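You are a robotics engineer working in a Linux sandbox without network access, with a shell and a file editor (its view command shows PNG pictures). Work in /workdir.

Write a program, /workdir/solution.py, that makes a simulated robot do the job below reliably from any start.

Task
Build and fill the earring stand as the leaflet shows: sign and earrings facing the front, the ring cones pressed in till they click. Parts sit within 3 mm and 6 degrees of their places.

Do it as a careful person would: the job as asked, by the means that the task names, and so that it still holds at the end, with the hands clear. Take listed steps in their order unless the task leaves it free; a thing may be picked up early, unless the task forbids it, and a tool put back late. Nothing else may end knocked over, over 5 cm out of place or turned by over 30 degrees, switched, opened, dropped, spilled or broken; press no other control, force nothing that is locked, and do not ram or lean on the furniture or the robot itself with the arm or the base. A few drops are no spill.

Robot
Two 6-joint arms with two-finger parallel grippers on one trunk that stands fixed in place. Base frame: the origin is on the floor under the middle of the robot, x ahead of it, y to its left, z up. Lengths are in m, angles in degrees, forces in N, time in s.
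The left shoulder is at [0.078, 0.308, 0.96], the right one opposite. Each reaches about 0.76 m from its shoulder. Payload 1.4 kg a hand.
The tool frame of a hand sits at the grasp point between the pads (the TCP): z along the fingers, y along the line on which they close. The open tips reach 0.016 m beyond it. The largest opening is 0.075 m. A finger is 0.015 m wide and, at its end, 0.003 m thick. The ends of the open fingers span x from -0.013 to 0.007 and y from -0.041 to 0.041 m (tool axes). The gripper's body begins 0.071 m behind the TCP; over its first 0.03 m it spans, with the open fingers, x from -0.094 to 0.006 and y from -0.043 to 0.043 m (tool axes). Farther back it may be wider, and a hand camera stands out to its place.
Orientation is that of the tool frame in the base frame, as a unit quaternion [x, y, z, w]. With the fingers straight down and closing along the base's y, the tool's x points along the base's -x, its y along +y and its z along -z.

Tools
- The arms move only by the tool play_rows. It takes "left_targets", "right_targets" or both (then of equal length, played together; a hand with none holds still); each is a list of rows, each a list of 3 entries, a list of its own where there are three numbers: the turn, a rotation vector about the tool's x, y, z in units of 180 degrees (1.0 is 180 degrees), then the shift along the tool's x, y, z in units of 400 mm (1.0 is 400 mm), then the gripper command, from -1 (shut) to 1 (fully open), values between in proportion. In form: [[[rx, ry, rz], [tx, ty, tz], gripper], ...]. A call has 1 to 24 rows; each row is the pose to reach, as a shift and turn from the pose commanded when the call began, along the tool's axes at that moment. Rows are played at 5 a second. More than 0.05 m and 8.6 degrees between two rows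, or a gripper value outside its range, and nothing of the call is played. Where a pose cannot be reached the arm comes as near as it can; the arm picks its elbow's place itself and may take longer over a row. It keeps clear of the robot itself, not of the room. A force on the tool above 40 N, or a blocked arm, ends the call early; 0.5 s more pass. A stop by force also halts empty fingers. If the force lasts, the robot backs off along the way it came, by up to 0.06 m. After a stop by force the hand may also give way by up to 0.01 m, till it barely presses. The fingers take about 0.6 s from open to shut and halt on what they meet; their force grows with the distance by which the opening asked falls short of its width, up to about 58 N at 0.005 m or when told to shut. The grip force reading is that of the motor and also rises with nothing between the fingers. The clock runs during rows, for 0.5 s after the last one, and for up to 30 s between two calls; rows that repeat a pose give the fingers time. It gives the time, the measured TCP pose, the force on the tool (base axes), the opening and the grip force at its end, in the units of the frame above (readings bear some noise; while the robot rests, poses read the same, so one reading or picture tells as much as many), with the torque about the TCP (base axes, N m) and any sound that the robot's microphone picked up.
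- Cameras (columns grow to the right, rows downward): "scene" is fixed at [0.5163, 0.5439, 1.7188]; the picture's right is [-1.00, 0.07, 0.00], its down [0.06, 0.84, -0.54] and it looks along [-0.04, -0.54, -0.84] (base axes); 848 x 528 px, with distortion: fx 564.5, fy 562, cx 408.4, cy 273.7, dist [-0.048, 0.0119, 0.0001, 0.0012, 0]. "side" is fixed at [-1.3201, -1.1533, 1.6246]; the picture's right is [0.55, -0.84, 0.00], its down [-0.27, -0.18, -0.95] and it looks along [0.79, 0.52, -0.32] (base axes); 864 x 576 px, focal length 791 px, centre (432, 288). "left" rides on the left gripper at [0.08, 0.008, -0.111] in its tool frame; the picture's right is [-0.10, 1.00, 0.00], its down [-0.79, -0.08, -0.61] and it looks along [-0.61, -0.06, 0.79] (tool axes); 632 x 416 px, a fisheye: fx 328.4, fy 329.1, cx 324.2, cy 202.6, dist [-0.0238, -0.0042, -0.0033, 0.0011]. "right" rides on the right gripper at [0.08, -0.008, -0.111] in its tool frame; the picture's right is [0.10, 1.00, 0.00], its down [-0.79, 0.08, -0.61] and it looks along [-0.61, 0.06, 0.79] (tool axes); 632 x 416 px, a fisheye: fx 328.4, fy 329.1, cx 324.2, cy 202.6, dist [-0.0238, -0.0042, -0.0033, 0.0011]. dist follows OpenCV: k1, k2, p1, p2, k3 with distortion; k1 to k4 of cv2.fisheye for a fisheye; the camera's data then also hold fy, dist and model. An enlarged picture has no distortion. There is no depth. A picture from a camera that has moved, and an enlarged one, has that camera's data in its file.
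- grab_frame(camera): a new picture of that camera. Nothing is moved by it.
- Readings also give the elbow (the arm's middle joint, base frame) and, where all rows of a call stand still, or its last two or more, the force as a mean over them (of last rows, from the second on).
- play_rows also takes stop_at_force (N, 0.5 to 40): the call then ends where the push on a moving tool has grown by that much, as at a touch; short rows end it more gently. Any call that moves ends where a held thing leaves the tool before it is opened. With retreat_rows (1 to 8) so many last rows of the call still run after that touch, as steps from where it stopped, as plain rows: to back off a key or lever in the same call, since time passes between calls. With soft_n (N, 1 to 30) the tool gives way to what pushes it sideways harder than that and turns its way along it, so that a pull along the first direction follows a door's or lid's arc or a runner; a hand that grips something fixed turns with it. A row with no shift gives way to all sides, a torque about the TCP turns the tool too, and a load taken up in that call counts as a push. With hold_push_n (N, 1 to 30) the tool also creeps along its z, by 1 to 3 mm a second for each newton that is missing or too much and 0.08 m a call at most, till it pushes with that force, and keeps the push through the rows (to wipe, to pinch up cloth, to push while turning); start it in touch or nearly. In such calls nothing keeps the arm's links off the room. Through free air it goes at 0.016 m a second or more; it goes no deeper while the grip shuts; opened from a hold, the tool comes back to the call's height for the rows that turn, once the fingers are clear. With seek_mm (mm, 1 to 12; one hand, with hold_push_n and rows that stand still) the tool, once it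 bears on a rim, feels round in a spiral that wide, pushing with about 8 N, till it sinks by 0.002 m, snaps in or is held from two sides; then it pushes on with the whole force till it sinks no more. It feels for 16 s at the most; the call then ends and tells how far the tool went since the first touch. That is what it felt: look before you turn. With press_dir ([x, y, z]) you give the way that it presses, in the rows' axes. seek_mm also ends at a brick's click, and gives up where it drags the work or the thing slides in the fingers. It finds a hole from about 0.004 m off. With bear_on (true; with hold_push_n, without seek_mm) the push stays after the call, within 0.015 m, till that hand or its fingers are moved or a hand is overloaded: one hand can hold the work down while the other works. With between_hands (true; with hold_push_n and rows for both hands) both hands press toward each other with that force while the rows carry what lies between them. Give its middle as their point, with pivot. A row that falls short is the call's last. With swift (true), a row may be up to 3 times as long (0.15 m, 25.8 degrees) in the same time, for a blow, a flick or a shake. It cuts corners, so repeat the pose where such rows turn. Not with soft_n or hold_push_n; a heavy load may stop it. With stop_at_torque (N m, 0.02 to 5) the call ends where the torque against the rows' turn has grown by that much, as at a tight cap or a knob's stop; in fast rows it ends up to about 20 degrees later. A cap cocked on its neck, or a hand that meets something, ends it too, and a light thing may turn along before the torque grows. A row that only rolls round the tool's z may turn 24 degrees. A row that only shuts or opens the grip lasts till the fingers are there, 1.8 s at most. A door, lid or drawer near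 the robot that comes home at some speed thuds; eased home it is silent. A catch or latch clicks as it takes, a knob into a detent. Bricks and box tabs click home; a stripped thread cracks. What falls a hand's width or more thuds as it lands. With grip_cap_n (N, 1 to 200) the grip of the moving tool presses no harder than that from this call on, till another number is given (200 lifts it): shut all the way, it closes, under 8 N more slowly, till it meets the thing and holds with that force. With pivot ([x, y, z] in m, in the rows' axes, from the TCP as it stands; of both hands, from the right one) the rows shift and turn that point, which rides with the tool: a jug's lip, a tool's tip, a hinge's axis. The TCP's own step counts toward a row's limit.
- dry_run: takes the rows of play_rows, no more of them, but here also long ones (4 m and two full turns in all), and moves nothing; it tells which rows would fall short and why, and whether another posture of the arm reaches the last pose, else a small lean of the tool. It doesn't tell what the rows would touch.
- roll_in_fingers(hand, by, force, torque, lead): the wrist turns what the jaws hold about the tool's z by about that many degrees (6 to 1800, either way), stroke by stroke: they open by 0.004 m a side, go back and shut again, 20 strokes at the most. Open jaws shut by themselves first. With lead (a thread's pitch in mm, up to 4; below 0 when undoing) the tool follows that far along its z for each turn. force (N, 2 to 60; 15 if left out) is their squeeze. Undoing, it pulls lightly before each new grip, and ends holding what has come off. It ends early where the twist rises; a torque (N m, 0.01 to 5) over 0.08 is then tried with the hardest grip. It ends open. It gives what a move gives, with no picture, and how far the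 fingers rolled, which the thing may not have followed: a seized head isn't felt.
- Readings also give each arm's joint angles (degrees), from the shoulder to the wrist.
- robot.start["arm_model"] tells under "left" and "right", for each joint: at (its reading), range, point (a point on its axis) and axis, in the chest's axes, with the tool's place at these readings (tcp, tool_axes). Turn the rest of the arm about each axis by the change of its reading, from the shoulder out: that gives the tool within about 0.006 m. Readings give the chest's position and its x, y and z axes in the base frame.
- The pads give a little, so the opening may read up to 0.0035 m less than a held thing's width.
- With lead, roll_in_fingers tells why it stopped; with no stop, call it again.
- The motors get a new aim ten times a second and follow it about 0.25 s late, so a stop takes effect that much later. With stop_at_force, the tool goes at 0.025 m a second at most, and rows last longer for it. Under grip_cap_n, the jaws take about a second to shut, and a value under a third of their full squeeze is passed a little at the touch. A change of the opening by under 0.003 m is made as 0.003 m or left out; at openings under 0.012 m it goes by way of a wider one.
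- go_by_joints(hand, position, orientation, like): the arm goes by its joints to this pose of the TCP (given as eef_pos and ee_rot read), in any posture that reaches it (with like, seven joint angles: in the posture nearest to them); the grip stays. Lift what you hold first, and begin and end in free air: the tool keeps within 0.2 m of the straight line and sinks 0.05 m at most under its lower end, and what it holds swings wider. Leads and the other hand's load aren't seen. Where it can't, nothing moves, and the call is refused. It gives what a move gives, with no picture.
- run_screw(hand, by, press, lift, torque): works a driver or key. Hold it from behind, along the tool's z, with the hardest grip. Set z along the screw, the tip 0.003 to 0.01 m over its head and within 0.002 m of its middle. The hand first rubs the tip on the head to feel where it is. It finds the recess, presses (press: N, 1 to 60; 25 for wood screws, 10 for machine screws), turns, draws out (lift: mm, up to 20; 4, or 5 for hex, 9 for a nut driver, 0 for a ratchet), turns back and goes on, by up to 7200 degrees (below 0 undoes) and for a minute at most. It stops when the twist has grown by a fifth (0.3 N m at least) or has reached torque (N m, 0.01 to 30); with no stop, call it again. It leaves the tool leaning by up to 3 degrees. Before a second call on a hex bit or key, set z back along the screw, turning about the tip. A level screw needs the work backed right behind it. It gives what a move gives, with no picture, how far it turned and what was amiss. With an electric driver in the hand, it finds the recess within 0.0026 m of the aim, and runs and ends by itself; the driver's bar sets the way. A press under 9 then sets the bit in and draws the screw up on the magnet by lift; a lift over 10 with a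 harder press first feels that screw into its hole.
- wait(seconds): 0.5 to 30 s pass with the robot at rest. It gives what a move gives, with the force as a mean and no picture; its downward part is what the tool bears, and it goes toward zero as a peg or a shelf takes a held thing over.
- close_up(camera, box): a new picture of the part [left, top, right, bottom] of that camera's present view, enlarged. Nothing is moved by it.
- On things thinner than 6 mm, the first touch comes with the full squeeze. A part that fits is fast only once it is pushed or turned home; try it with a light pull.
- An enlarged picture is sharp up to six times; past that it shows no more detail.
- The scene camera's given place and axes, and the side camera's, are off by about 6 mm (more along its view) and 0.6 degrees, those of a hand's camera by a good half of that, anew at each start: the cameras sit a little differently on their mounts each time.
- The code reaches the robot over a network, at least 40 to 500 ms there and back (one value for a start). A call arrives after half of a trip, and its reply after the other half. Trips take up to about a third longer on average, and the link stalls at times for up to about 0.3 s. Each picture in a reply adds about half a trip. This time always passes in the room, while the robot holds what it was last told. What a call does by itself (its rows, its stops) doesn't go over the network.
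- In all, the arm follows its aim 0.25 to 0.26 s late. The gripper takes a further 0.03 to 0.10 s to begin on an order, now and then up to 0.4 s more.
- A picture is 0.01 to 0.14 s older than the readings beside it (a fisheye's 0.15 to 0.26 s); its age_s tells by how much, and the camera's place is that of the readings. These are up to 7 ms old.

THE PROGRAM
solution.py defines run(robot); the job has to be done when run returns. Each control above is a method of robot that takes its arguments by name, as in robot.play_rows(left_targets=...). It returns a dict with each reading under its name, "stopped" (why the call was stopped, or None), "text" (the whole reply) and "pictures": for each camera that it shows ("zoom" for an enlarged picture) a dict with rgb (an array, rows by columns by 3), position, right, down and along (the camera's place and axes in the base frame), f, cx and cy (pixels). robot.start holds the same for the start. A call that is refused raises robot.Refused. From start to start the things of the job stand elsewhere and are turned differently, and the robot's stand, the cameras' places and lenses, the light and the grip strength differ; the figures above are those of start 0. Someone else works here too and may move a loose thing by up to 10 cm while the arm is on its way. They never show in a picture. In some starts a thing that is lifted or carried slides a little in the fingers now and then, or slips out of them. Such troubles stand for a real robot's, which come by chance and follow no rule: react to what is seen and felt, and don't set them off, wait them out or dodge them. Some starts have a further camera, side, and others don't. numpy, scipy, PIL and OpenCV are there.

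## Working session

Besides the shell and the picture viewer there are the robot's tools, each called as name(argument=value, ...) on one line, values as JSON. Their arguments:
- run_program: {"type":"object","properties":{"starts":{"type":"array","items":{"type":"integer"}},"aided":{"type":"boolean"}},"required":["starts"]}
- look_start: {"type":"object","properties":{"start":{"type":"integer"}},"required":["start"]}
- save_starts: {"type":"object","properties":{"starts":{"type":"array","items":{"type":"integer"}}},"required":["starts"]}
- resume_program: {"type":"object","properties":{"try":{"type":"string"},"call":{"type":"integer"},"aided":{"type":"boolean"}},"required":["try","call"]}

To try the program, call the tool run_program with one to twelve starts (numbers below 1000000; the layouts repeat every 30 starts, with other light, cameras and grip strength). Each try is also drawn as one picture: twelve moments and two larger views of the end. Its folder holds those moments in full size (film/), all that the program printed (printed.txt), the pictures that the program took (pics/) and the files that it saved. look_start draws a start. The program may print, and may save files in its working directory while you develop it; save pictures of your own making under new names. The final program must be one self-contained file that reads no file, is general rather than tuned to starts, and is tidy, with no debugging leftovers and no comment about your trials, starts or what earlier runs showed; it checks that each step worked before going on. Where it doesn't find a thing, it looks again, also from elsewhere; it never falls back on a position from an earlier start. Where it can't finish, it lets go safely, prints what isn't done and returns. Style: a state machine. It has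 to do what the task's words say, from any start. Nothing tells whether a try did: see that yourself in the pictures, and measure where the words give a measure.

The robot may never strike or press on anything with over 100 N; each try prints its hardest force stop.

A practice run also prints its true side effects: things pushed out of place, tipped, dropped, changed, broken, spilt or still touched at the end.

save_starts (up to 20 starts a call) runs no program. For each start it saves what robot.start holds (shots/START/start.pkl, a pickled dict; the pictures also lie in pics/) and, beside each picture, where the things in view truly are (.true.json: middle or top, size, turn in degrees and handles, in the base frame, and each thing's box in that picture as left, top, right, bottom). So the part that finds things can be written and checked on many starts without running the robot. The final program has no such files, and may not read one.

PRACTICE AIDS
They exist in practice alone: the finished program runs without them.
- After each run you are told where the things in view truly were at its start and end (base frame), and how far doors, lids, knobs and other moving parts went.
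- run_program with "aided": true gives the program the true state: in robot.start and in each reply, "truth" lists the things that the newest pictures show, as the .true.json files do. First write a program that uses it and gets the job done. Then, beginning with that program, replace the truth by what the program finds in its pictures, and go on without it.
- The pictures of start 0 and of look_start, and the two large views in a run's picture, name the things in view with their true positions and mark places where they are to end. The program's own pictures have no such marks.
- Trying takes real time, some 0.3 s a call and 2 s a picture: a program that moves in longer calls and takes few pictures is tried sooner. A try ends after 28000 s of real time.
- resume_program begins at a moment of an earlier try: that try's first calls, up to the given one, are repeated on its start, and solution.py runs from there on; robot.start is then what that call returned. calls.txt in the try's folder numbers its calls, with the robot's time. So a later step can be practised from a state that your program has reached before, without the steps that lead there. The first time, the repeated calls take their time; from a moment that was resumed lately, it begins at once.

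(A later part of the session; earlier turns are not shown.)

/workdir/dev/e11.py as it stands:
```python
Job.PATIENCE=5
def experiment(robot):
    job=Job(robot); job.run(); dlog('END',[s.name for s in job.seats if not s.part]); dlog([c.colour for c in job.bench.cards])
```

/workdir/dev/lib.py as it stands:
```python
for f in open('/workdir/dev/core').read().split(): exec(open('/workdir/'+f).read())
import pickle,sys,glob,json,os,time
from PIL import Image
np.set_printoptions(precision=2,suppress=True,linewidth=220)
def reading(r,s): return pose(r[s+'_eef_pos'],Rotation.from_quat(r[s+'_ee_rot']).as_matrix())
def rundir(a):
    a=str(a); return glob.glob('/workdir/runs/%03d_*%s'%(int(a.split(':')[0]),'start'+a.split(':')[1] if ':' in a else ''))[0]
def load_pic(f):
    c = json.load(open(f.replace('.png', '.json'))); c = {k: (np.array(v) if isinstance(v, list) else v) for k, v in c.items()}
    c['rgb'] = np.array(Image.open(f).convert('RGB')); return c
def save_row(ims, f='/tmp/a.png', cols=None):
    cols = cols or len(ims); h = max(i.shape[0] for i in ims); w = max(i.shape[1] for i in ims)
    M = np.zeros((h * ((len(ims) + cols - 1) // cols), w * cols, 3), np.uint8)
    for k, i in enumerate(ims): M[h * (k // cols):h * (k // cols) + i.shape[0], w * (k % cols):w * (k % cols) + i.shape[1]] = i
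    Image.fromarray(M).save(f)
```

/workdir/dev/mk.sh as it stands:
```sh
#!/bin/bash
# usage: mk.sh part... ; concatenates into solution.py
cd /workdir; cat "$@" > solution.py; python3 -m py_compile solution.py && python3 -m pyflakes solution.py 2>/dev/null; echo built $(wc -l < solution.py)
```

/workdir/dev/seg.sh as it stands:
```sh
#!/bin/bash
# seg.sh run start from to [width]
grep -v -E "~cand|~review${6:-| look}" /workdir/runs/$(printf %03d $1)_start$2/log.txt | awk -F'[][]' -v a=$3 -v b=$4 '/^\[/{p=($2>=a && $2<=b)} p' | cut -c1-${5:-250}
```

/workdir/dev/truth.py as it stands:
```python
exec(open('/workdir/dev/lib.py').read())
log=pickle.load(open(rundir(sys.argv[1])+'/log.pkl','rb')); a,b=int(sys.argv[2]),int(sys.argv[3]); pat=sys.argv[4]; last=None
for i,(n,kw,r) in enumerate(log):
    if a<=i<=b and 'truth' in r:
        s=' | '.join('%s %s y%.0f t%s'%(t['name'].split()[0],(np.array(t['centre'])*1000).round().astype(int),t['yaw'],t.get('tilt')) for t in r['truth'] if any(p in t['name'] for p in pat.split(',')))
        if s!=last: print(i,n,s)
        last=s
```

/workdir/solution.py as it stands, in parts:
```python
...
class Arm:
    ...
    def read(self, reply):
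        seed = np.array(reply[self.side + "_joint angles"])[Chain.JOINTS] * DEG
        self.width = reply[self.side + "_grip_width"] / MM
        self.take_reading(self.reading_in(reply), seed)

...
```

```bash
cd /workdir; dev/seg.sh 38 239 190 270 330;  dev/seg.sh 38 240 310 390 330; dev/seg.sh 38 241 280 350 330
```

```text
[191]    [-2.7 -4.4 12.8] [-6.7  0.3  6.6] [-6.3  1.2  6.2] [-5.3  2.5  5.7] [-4.2  1.1  5.6] [-3.1 -0.5  6.1] [-0.2  0.4  4.9] [1.2 0.7 3. ] [ 0.9 -0.5 -0.3] [ 0.1 -1.3 -0.6]
      pressed [2.2 0.4 1.4] [-0.7 -0.   0.1]
[196]    sits left cheek [ 0.9 -0.1 -0. ] [ 0.1 -0.4  0.2]
[196]    ===== fit_in rail right [ 0.    0.5  -0.87] [466.9  16.7 838.9] [ 0.  0. 21.]
[200]       ~nearby 89 rail 89.18 [ 367. -275.  764.] [-0. -0. -0.] 
[203]    hover [-0.4  0.5 -1. ] [-0.   0.4 -0. ]
[205]    grip 15.0 [-0.3  0.1  0. ] [ 0.  -0.2 -0.1]
[207]    lifted [-0.4 -0.  12.1] [ 0.4  0.  -0.1]
[217]    hover [-0.7 -4.3 -3.2] [-0.3  0.3 -0.3]
[220]    hover [-0.1  0.2  0.1] [ 0.  -0.2 -0.2]
[236]    [ 3.3 -5.5 10.1] [ 1.7 -3.9 10.4] [-0.1 -3.4 10.4] [-4.  -5.1  5.7] [-2.9 -3.8  4.3] [-2.5 -1.1  4.6] [-2.5  3.5  4.5] [-2.6 10.5  5. ] [-2.9 11.8  4.2] [-2.  10.5  3.3] [-0.4  4.9  2. ]
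      pressed [1.6 0.7 3. ] [ 1.8  0.8 -0.2]
[245]    [ 1.6 -1.9  3.4] [ 1.7 -5.9  3.2] [  1.2 -10.4   2.8] [ 0.8 -7.   2.6] [0.2 0.5 2.6]
      pressed [0.9 2.  2.8] [1.4 0.4 0.3]
[254]    [-0.5  6.4  2.8] [-1.1  9.7  3. ] [-1.1 11.4  3.3] [-0.3  9.4  2.7] [1.1 4.  2.2]
      pressed [1.2 2.8 2.6] [1.5 0.2 0.1]
[263]    [1.6 0.3 2.9] [ 1.5 -4.7  2.6] [ 1.3 -8.4  2.1] [ 0.9 -7.1  2.3] [-0.5  0.9  2. ]
      pressed [0.6 0.5 3.6] [1.4 0.3 0.3]
[263]    FAILED [0. 0. 0.] [0. 0. 0.]
[270]    hover [0.1 0.  0.3] [0.3 0.1 0.2]
[312]    [ 2.8 -3.5 10.1] [ 1.6 -2.8 10.1] [-1.5 -2.3 10.2] [-5.2 -4.3  5. ] [-3.2 -2.8  4.2] [-2.6  0.5  4.6] [-2.   3.9  4.5] [-2.8  7.9  0.1] [-2.5  6.4 -0.1] [-1.3  1.1 -0.6]
      pressed [-0.5  0.   0.7] [-0.2  0.6 -0.1]
[317]    sits middle rail [-0.5  0.4  0. ] [ 0.   0.3 -0.1]
[317]    ===== fit_in rail left [ 0.   -0.09 -1.  ] [390.4 -25.3 783.1] [ 0.  0. 21.]
[322]       ~nearby 128 rail 114.73 [426. 394. 752.] [ 1. -1. 91.] 
[325]    hover [ 1.  -2.3  1.5] [ 0.2 -0.2 -0.1]
[328]    hover [1.2 0.4 0.7] [-0.1 -0.2  0. ]
[330]    grip 15.4 [-0.4  0.1 -1.1] [ 0.  0. -0.]
[332]    lifted [-2.3  0.1  8.7] [-0.3  0.6  0.1]
[342]    hover [-0.   1.2 -1.6] [ 0.3  0.4 -0. ]
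[358]    [ 2.1 -3.3 10.6] [ 1.  -3.5 10.2] [-0.8 -4.5 10.5] [-3.7 -4.1 10. ] [-3.2 -4.4  8.9] [-0.1 -1.6  8.8] [-0.2  0.5  8.3] [-0.3  3.7  7.7] [-0.1  6.   6.7] [-0.3  2.6  3. ] [-1.4 -0.8  3.3]
      pressed [0.4 0.1 3.7] [-1.5  0.8  0.1]
[367]    [-0.5 -2.3  3.8] [-1.1 -3.4  4.2] [-1.3 -4.3  4.3] [-0.5 -2.9  3.5] [ 0.3 -0.5  3.1]
      pressed [1.  0.3 3.5] [-1.3 -0.2  0.2]
[376]    [1.2 1.7 3.6] [0.7 3.9 3.1] [1.1 6.2 3.2] [1.2 4.3 2.6] [-0.1 -0.1  3.7]
      pressed [1.  0.  3.5] [-1.3  0.7  0.3]
[385]    [ 0.2 -2.7  3.7] [-0.7 -3.8  3.8] [-1.  -4.9  4.2] [-0.4 -3.   3.4] [ 1.4 -0.1  2.9]
      pressed [1.4 0.6 3.5] [-1.1 -0.   0.5]
[385]    FAILED [0. 0. 0.] [0. 0. 0.]
[282]    sits middle rail [-0.8  0.4  0.1] [-0.   0.6 -0.1]
[282]    ===== fit_in rail right [ 0.    0.09 -1.  ] [389.8  21.7 782.2] [ 0.  0. 21.]
[286]       ~nearby 125 rail 124.86 [ 419. -272.  763.] [-0.  0. -1.] 
[289]    hover [ 3.2 -0.1  1.6] [ 0.4 -1.5 -0.5]
[292]    hover [-0.4  0.6  0.5] [0.1 0.2 0.5]
[294]    grip 15.2 [-1.1  0.5 -2.1] [-0.   0.4  0.1]
[296]    lifted [-1.4 -0.4 10.8] [ 0.   0.5 -0.1]
[305]    hover [-1.1  0.  -0.8] [-0.3  0.2  0.1]
[319]    [ 1.  -3.6  9.9] [ 0.1 -3.4  9.5] [-1.9 -2.2  9.9] [-6.  -2.3  8.5] [-4.4 -0.8  6.9] [-3.3  1.5  7.5] [-4.2  4.1  3.7] [-3.7  3.3  2.9] [-2.4  0.8  2.6]
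      pressed [0.3 0.2 3.7] [ 1.3  0.1 -0.4]
[328]    [-0.5 -0.9  3.4] [-0.6 -3.4  3. ] [-0.5 -5.4  3.3] [-0.  -3.5  3.1] [-1.6  0.1  3.3]
      pressed [ 0.5 -0.6  3.9] [ 1.1  0.4 -0.3]
[337]    [-1.5  1.8  3.2] [-1.8  3.   3.8] [-2.1  4.   4.3] [-1.6  2.5  3.5] [-0.1 -0.2  3.6]
      pressed [ 1.2 -0.2  3.8] [ 0.9 -0.4 -0.5]
[346]    [ 0.1 -1.5  3.4] [ 0.2 -4.5  3.5] [-0.2 -5.8  3.5] [-0.3 -3.8  3.3] [-1.3 -0.   3.5]
      pressed [ 0.9 -0.2  3.9] [ 0.8 -0.  -0.4]
[346]    FAILED [0. 0. 0.] [0. 0. 0.]
```

```bash
cd /workdir; dev/seg.sh 38 238 243 330 330; python3 dev/truth.py 38:238 200 300 rail | head -30;  dev/seg.sh 38 241 346 420 330; python3 dev/truth.py 38:241 305 400 rail | head -30
```

```text
[243]    [2.9 1.6 1.8] [ 2.6 -3.4  1.1] [ 2.5 -6.8  1.1] [ 1.9 -4.5  0.7] [0.5 1.9 0.9]
      pressed [1.2 2.9 2.2] [1.4 0.3 0.2]
[243]    FAILED [0. 0. 0.] [0. 0. 0.]
[252]    hover [1.6 1.3 2.8] [ 0.1 -0.3  0.1]
[257]    hover [-1.3  0.4 -3.3] [-0.3 -0.1 -0. ]
[260]    hover [-0.6 -0.2  2. ] [0.2 0.1 0.1]
[278]    [3.5 4.3 9.8] [ 2.1  5.4 10. ] [-1.2  5.   9.5] [-3.4  4.9  4.9] [-2.7  5.8  4.2] [-0.7  1.2  3.8] [-0.2 -4.5  3.4] [-0.  -9.3  2.3] [-0.3 -9.4 -0.9] [-0.6 -7.6 -0.9] [-1.7 -1.9 -0.8]
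      pressed [ 0.8 -2.2  0.4] [ 0.1  0.1 -0.2]
[285]    sits top rail [ 0.6 -0.7 -0.1] [ 0.1  0.1 -0.1]
[285]    ===== fit_in rail right [ 0.    0.34 -0.94] [424.1 -18.6 809.5] [ 0.  0. 21.]
[290]       ~nearby 93 rail 117.49 [ 389. -358.  762.] [ -2.   0. 175.] 
[293]    hover [ 3.3 -0.4  0.7] [-0.3 -1.  -0.3]
[296]    hover [0.7 0.1 1.4] [-0.1 -0.3  0.4]
[298]    grip 15.3 [-0.6  1.3 -0.4] [0.3 0.5 0. ]
[300]    lifted [-2.2  0.8 10.6] [ 0.2  0.7 -0.2]
[311]    hover [-1.1 -1.3 -2.1] [-0.2  0.9 -0.3]
[326]    [ 2.2 -3.7 11.2] [ 1.2 -3.6 10.7] [-1.7 -4.9  9.6] [-3.5 -5.   5.4] [-2.1 -3.4  4.9] [-1.5 -0.7  5.2] [-1.5  2.7  5.3] [-1.4  6.3  1. ] [-1.4  5.4  0.4] [0.  1.1 0.2]
      pressed [ 0.  -0.2  1.1] [-0.3 -0.2 -0. ]
200 close_up slotted [337 252 763] y64 t0 | slotted [469 -20 866] y-89 t4 | slotted [ 397 -355  763] y85 t0
201 play_rows slotted [337 252 763] y64 t0 | slotted [469 -20 861] y-89 t4 | slotted [ 397 -355  763] y85 t0
202 play_rows slotted [337 252 763] y64 t0 | slotted [470 -21 861] y-89 t4 | slotted [ 397 -355  763] y85 t0
203 play_rows slotted [337 252 763] y64 t0 | slotted [469 -21 861] y-89 t4 | slotted [ 397 -355  763] y85 t0
204 play_rows slotted [337 252 763] y64 t0 | slotted [468 -21 860] y-89 t4 | slotted [ 397 -355  763] y85 t0
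205 play_rows slotted [337 252 763] y64 t0 | slotted [465 -22 856] y-89 t3 | slotted [ 397 -355  763] y85 t0
206 play_rows slotted [337 252 763] y64 t0 | slotted [466 -20 855] y-89 t0 | slotted [ 397 -355  763] y85 t0
207 play_rows slotted [337 252 763] y64 t0 | slotted [467 -17 855] y-89 t0 | slotted [ 397 -355  763] y85 t0
208 play_rows slotted [337 252 763] y64 t0 | slotted [467 -14 855] y-89 t0 | slotted [ 397 -355  763] y85 t0
209 play_rows slotted [337 252 763] y64 t0 | slotted [467  -7 854] y-89 t1 | slotted [ 397 -355  763] y85 t0
211 play_rows slotted [337 252 763] y64 t0 | slotted [467  -7 853] y-89 t2 | slotted [ 397 -355  763] y85 t0
212 play_rows slotted [337 252 763] y64 t0 | slotted [467 -10 853] y-89 t1 | slotted [ 397 -355  763] y85 t0
213 play_rows slotted [337 252 763] y64 t0 | slotted [467 -11 853] y-89 t1 | slotted [ 397 -355  763] y85 t0
217 play_rows slotted [337 252 763] y64 t0 | slotted [467 -12 853] y-89 t1 | slotted [ 397 -355  763] y85 t0
218 play_rows slotted [337 252 763] y64 t0 | slotted [467 -17 853] y-89 t1 | slotted [ 397 -355  763] y85 t0
219 play_rows slotted [337 252 763] y64 t0 | slotted [467 -19 853] y-89 t1 | slotted [ 397 -355  763] y85 t0
220 play_rows slotted [337 252 763] y64 t0 | slotted [467 -18 853] y-89 t1 | slotted [ 397 -355  763] y85 t0
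221 play_rows slotted [337 252 763] y64 t0 | slotted [467 -13 853] y-89 t1 | slotted [ 397 -355  763] y85 t0
222 play_rows slotted [337 252 763] y64 t0 | slotted [467 -12 853] y-89 t1 | slotted [ 397 -355  763] y85 t0
223 play_rows slotted [337 252 763] y64 t0 | slotted [467 -11 853] y-89 t2 | slotted [ 397 -355  763] y85 t0
226 play_rows slotted [337 252 763] y64 t0 | slotted [467  -9 853] y-89 t1 | slotted [ 397 -355  763] y85 t0
227 play_rows slotted [337 252 763] y64 t0 | slotted [467  -7 853] y-89 t1 | slotted [ 397 -355  763] y85 t0
228 play_rows slotted [337 252 763] y64 t0 | slotted [467  -6 853] y-89 t1 | slotted [ 397 -355  763] y85 t0
230 play_rows slotted [337 252 763] y64 t0 | slotted [467 -10 853] y-89 t1 | slotted [ 397 -355  763] y85 t0
235 play_rows slotted [337 252 763] y64 t0 | slotted [467 -11 853] y-89 t1 | slotted [ 397 -355  763] y85 t0
236 play_rows slotted [337 252 763] y64 t0 | slotted [468 -16 853] y-89 t1 | slotted [ 397 -355  763] y85 t0
237 play_rows slotted [337 252 763] y64 t0 | slotted [467 -19 853] y-89 t1 | slotted [ 397 -355  763] y85 t0
238 play_rows slotted [337 252 763] y64 t0 | slotted [467 -18 853] y-89 t1 | slotted [ 397 -355  763] y85 t0
239 play_rows slotted [337 252 763] y64 t0 | slotted [467 -14 853] y-89 t1 | slotted [ 397 -355  763] y85 t0
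240 play_rows slotted [337 252 763] y64 t0 | slotted [467 -13 853] y-89 t1 | slotted [ 397 -355  763] y85 t0
[346]    [ 0.1 -1.5  3.4] [ 0.2 -4.5  3.5] [-0.2 -5.8  3.5] [-0.3 -3.8  3.3] [-1.3 -0.   3.5]
      pressed [ 0.9 -0.2  3.9] [ 0.8 -0.  -0.4]
[346]    FAILED [0. 0. 0.] [0. 0. 0.]
[353]    hover [-0.4 -0.3 -0.2] [-0.1  0.  -0.2]
[367]    [ 0.5  3.5 10.7] [-0.8  4.2 10.5] [-2.2  4.1 10.7] [-6.4  3.   6.2] [-4.9  3.4  4.8] [-2.4  1.2  4.9] [-2.7 -3.6  0.9] [-2.7 -2.6  0.5] [-2.7 -0.3  0.2]
      pressed [-0.8 -1.   0.8] [-0.5  0.6  0.2]
[372]    sits bottom rail [-0.6 -0.6  0. ] [-0.1 -0.6 -0.1]
[372]    ===== fit_in sign left [ 0.   -0.83 -0.56] [498.1  19.1 905.6] [ 0. 45. 36.]
[380]    hover [ 2.7 -2.5  0.6] [-1.1 -0.5  0.2]
[383]    hover [-0.7  0.6  2. ] [ 0.8 -0.2  0. ]
[385]    grip 4.2 [-3.2  1.2 -1.4] [0.1 0.5 0.2]
[387]    lifted [ 6.4 -0.2 40.6] [ 0.1 -1.9 -0.2]
[397]    hover [-3.9  1.8 -7.6] [0.8 0.8 0. ]
[400]    hover [1.4 1.4 2.1] [0.2 0.  0.5]
[403]    hover [0.9 1.4 1.8] [ 0.1 -0.3  0.1]
[406]    hover [-1.3 -0.4 -1.7] [-0.1  0.2  0.1]
[409]    hover [0.9 1.  4.7] [ 0.2 -0.3 -0.1]
305 close_up slotted [396  14 809] y-90 t4 | slotted [471  18 850] y-90 t0 | slotted [433  18 822] y-90 t0
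306 play_rows slotted [397  14 805] y-90 t4 | slotted [471  18 850] y-90 t0 | slotted [433  18 822] y-90 t0
307 play_rows slotted [398  14 805] y-90 t4 | slotted [471  18 850] y-90 t0 | slotted [433  18 822] y-90 t0
308 play_rows slotted [397  14 805] y-90 t4 | slotted [471  18 850] y-90 t0 | slotted [433  19 822] y-90 t0
309 play_rows slotted [397  13 804] y-90 t4 | slotted [471  18 850] y-90 t0 | slotted [433  18 822] y-90 t0
310 play_rows slotted [394  14 803] y-90 t4 | slotted [471  18 850] y-90 t0 | slotted [433  18 822] y-90 t0
311 play_rows slotted [395  16 802] y-90 t2 | slotted [471  23 850] y-90 t0 | slotted [432  21 822] y-90 t0
312 play_rows slotted [396  17 802] y-90 t2 | slotted [471  23 850] y-90 t0 | slotted [432  21 822] y-90 t0
313 play_rows slotted [395  19 798] y-90 t2 | slotted [471  23 850] y-90 t0 | slotted [433  21 822] y-90 t0
314 play_rows slotted [395  18 797] y-90 t2 | slotted [471  20 850] y-90 t0 | slotted [433  19 822] y-90 t0
315 play_rows slotted [396  18 797] y-90 t2 | slotted [471  18 850] y-90 t0 | slotted [433  18 822] y-90 t0
321 play_rows slotted [396  17 797] y-90 t2 | slotted [471  16 850] y-90 t0 | slotted [433  17 822] y-90 t0
322 play_rows slotted [396  15 797] y-90 t2 | slotted [471  12 850] y-90 t0 | slotted [433  14 822] y-90 t0
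323 play_rows slotted [396  16 797] y-90 t2 | slotted [471  15 850] y-90 t0 | slotted [433  16 822] y-90 t0
324 play_rows slotted [396  17 797] y-90 t2 | slotted [471  17 850] y-90 t0 | slotted [433  17 822] y-90 t0
329 play_rows slotted [396  18 797] y-91 t2 | slotted [471  19 850] y-90 t0 | slotted [433  19 822] y-90 t0
330 play_rows slotted [396  19 797] y-91 t2 | slotted [471  21 850] y-90 t0 | slotted [433  20 822] y-90 t0
331 play_rows slotted [396  19 798] y-91 t2 | slotted [471  23 850] y-90 t0 | slotted [433  21 822] y-90 t0
332 play_rows slotted [397  18 797] y-91 t2 | slotted [471  20 850] y-90 t0 | slotted [433  19 822] y-90 t0
333 play_rows slotted [397  18 797] y-91 t2 | slotted [471  18 850] y-90 t0 | slotted [433  18 822] y-90 t0
334 play_rows slotted [397  17 797] y-91 t2 | slotted [471  18 850] y-90 t0 | slotted [433  18 822] y-90 t0
335 play_rows slotted [397  18 797] y-91 t2 | slotted [471  17 850] y-90 t0 | slotted [433  17 822] y-90 t0
338 play_rows slotted [397  18 797] y-91 t2 | slotted [471  18 850] y-90 t0 | slotted [433  18 822] y-90 t0
339 play_rows slotted [396  16 797] y-90 t2 | slotted [471  14 850] y-90 t0 | slotted [433  15 822] y-90 t0
340 play_rows slotted [396  15 797] y-90 t2 | slotted [471  12 850] y-90 t0 | slotted [433  14 822] y-90 t0
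341 play_rows slotted [396  16 797] y-90 t2 | slotted [471  15 850] y-90 t0 | slotted [433  16 822] y-90 t0
342 play_rows slotted [396  17 797] y-90 t2 | slotted [471  17 850] y-90 t0 | slotted [433  17 822] y-90 t0
344 play_rows slotted [396  16 797] y-90 t2 | slotted [471  16 850] y-90 t0 | slotted [433  16 822] y-90 t0
347 play_rows slotted [397  15 812] y-90 t1 | slotted [471  17 850] y-90 t0 | slotted [433  17 822] y-90 t0
348 play_rows slotted [398  17 845] y-90 t3 | slotted [471  17 850] y-90 t0 | slotted [433  17 822] y-90 t0
```

```bash
cd /workdir; sed -n 95,200p src/b_shapes.py
```

```text
    hides_itself = False

    def __init__(self, profile):
        super().__init__()
        self.profile = np.array(profile, float)
        heights = np.linspace(0, self.profile[-1, 0], 6)
        for low, high in zip(heights, heights[1:]):
            radius = 0.9 * np.interp(low, *self.profile.T)
            self.solid((-radius, -radius, low), (radius, radius, high))

    def outline(self, eye):
        eye = eye / MM
        bearing, distance = math.atan2(eye[1], eye[0]), math.hypot(eye[0], eye[1])
        edges = []
        for (z0, r0), (z1, r1) in zip(self.profile, self.profile[1:]):
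            cosine = (r0 + (r1 - r0) * (eye[2] - z0) / (z1 - z0)) / distance
            width = math.acos(np.clip(cosine, -1, 1))
            if abs(cosine) < 1:
                for angle in (bearing - width, bearing + width):
                    edges.append([(r * math.cos(angle), r * math.sin(angle), z) for z, r in ((z0, r0), (z1, r1))])
        z, radius = self.profile[0]
        arc = [(radius * math.cos(a), radius * math.sin(a), z) for a in bearing + np.linspace(-1.4, 1.4, 11)]
        edges += zip(arc, arc[1:])
        return np.array(edges) * MM, np.zeros((len(edges), 3))


CHEEK_X, CHEEK_Y, TAB_DEPTH = -49, 98, 14
STEPS = [(17, 22), (55, 50), (93, 78)]
STEP_NOTCH, RAIL_NOTCH, RAIL_HEIGHT, RAIL_HALF = 6, 5, 22, 112.8
FORK, FORK_DEPTH, SIGN_NOTCH = (126, 165), 18, 12
CARD_PITCH, CARD_DEPTH = 62, 11
HOLE_X, HOLE_Y, PEG = -72, 85, 11
BASE_HEIGHT, HOLDER_HEIGHT, TRAY_HEIGHT, TABLE_HEIGHT = 19, 15, 12, 740
STRIPS_X, STRIPS_Y = (-52.2, 2.8, 57.8), (-339, -267, -195)


def notched(half, width, depth):
    """The lower side of a board that is notched where it crosses the two cheeks."""
    return [-half, 0, -CHEEK_Y - width, depth, -CHEEK_Y + width, 0, CHEEK_Y - width, depth, CHEEK_Y + width, 0, half]


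def base_shape():
    shape = Shape().block(-95, 95, -125, 125, -BASE_HEIGHT, 0)
    for side in (-1, 1):
        shape.slot(15, side * CHEEK_Y, 0, 40.3, 3.3).opening(circle(HOLE_X, side * HOLE_Y, 0, 5.4))
    return shape


def cheek_shape():
    tops = [0]
    for (middle, height), end in zip(STEPS, (36, 74, 108)):
        tops += [height, middle - 8.5, height - STEP_NOTCH, middle + 8.5, height, end]
    tops += [FORK[1], FORK[0] - 3, FORK[1] - FORK_DEPTH, FORK[0] + 3, FORK[1], 140]
    return Shape().board(EX, 2.9, tops, [0, 0, 24, -TAB_DEPTH, 104, 0, 140])


def rail_shape():
    shape = Shape().board(EY, 7.95, [-RAIL_HALF, RAIL_HEIGHT, RAIL_HALF], notched(RAIL_HALF, 3.7, RAIL_NOTCH))
    for place in (-1, 0, 1):
        shape.slot(0, place * CARD_PITCH, RAIL_HEIGHT, 1.3, 22.6)
    return shape


def card_shape():
    shape = Shape().solid((-1, -22, 0), (1, 22, 56)).chain([(-1, -19, 56), (-1, 19, 56)])
    return shape.chain([(-1, y, z) for y, z in ((-22, 53), (-22, 3), (-20, 0), (20, 0), (22, 3), (22, 53))])


def tray_shape():
    """The tray with what is fixed to it: strips for the cards and the sign, a holder for cheeks and cones."""
    shape = Shape().solid((-207, -400, -100), (122, 400, -2))
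    for inset in (0, 5):
        x0, x1, y = -207 + inset, 122 - inset, 400 - inset
        shape.chain([(x0, -y, -1.7), (x1, -y, -1.7), (x1, y, -1.7), (x0, y, -1.7), (x0, -y, -1.7)])
    for x in STRIPS_X:
        shape.block(x - 8.1, x + 8.1, -369, -165, 0, HOLDER_HEIGHT)
        for y in STRIPS_Y:
            shape.slot(x, y, HOLDER_HEIGHT, 1.4, 23.1)
    return shape.block(-62.2, 73, 170, 325, 0, HOLDER_HEIGHT).block(-92, 88, 345, 365.3, 0, 13)


BASE, CHEEK, RAIL, CARD, TRAY = base_shape(), cheek_shape(), rail_shape(), card_shape(), tray_shape()
SIGN = Shape().board(EY, 2.4, [-115, 41.8, 115], notched(115, 3.5, SIGN_NOTCH))
CONE = Turned([(0, 13), (15, 13), (50, 3.1)])
TABLE = Shape().solid((-235, -900, -200), (600, 900, -TRAY_HEIGHT)).solid((170, -400, 0), (400, 400, 250))
TRUNK = Shape().solid((-90, -435, 760), (172, 435, 850)).solid((-45, -45, 850), (45, 45, 1700))
TRUNK.solid((20, 250, 850), (135, 365, 1250)).solid((20, -365, 850), (135, -250, 1250))


# ---------------------------------------------------------------- the hand's shape (mm, tool axes)

FINGER_BACK = np.array([(16, -4.5), (-17, -34), (-39, -61), (-47, -95), (-60, -96)])
FINGER_THICKNESS = np.array([(16, 1.6), (10, 3.1), (-13, 7.1), (-50, 23), (-60, 24)])
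FINGER_FRONT = 6.5
PALM = [((-97, -44, -86), (7, 44, -58)), ((-74, -29, -185), (-16, 29, -86)), ((66, -24, -134), (98, 24, -102)),
        ((-16, -14, -150), (80, 14, -120))]
PALM_POINTS = np.concatenate([box_points(*box, pitch) for box, pitch in zip(PALM, (6, 11, 8, 11))]) * MM


def finger_section(z):
    """Where a finger's back lies, and how thick the finger is, at a place along it."""
    return [np.interp(-z, -table[:, 0], table[:, 1]) for table in (FINGER_BACK, FINGER_THICKNESS)]


@lru_cache(maxsize=None)
```

```bash
cd /workdir; dev/mk.sh $(cat dev/core) src/dev.py dev/e11.py; python3 -c "import ast;ast.parse(open('solution.py').read())"; cp -r src old/src_039
```

```text
built 2178
```

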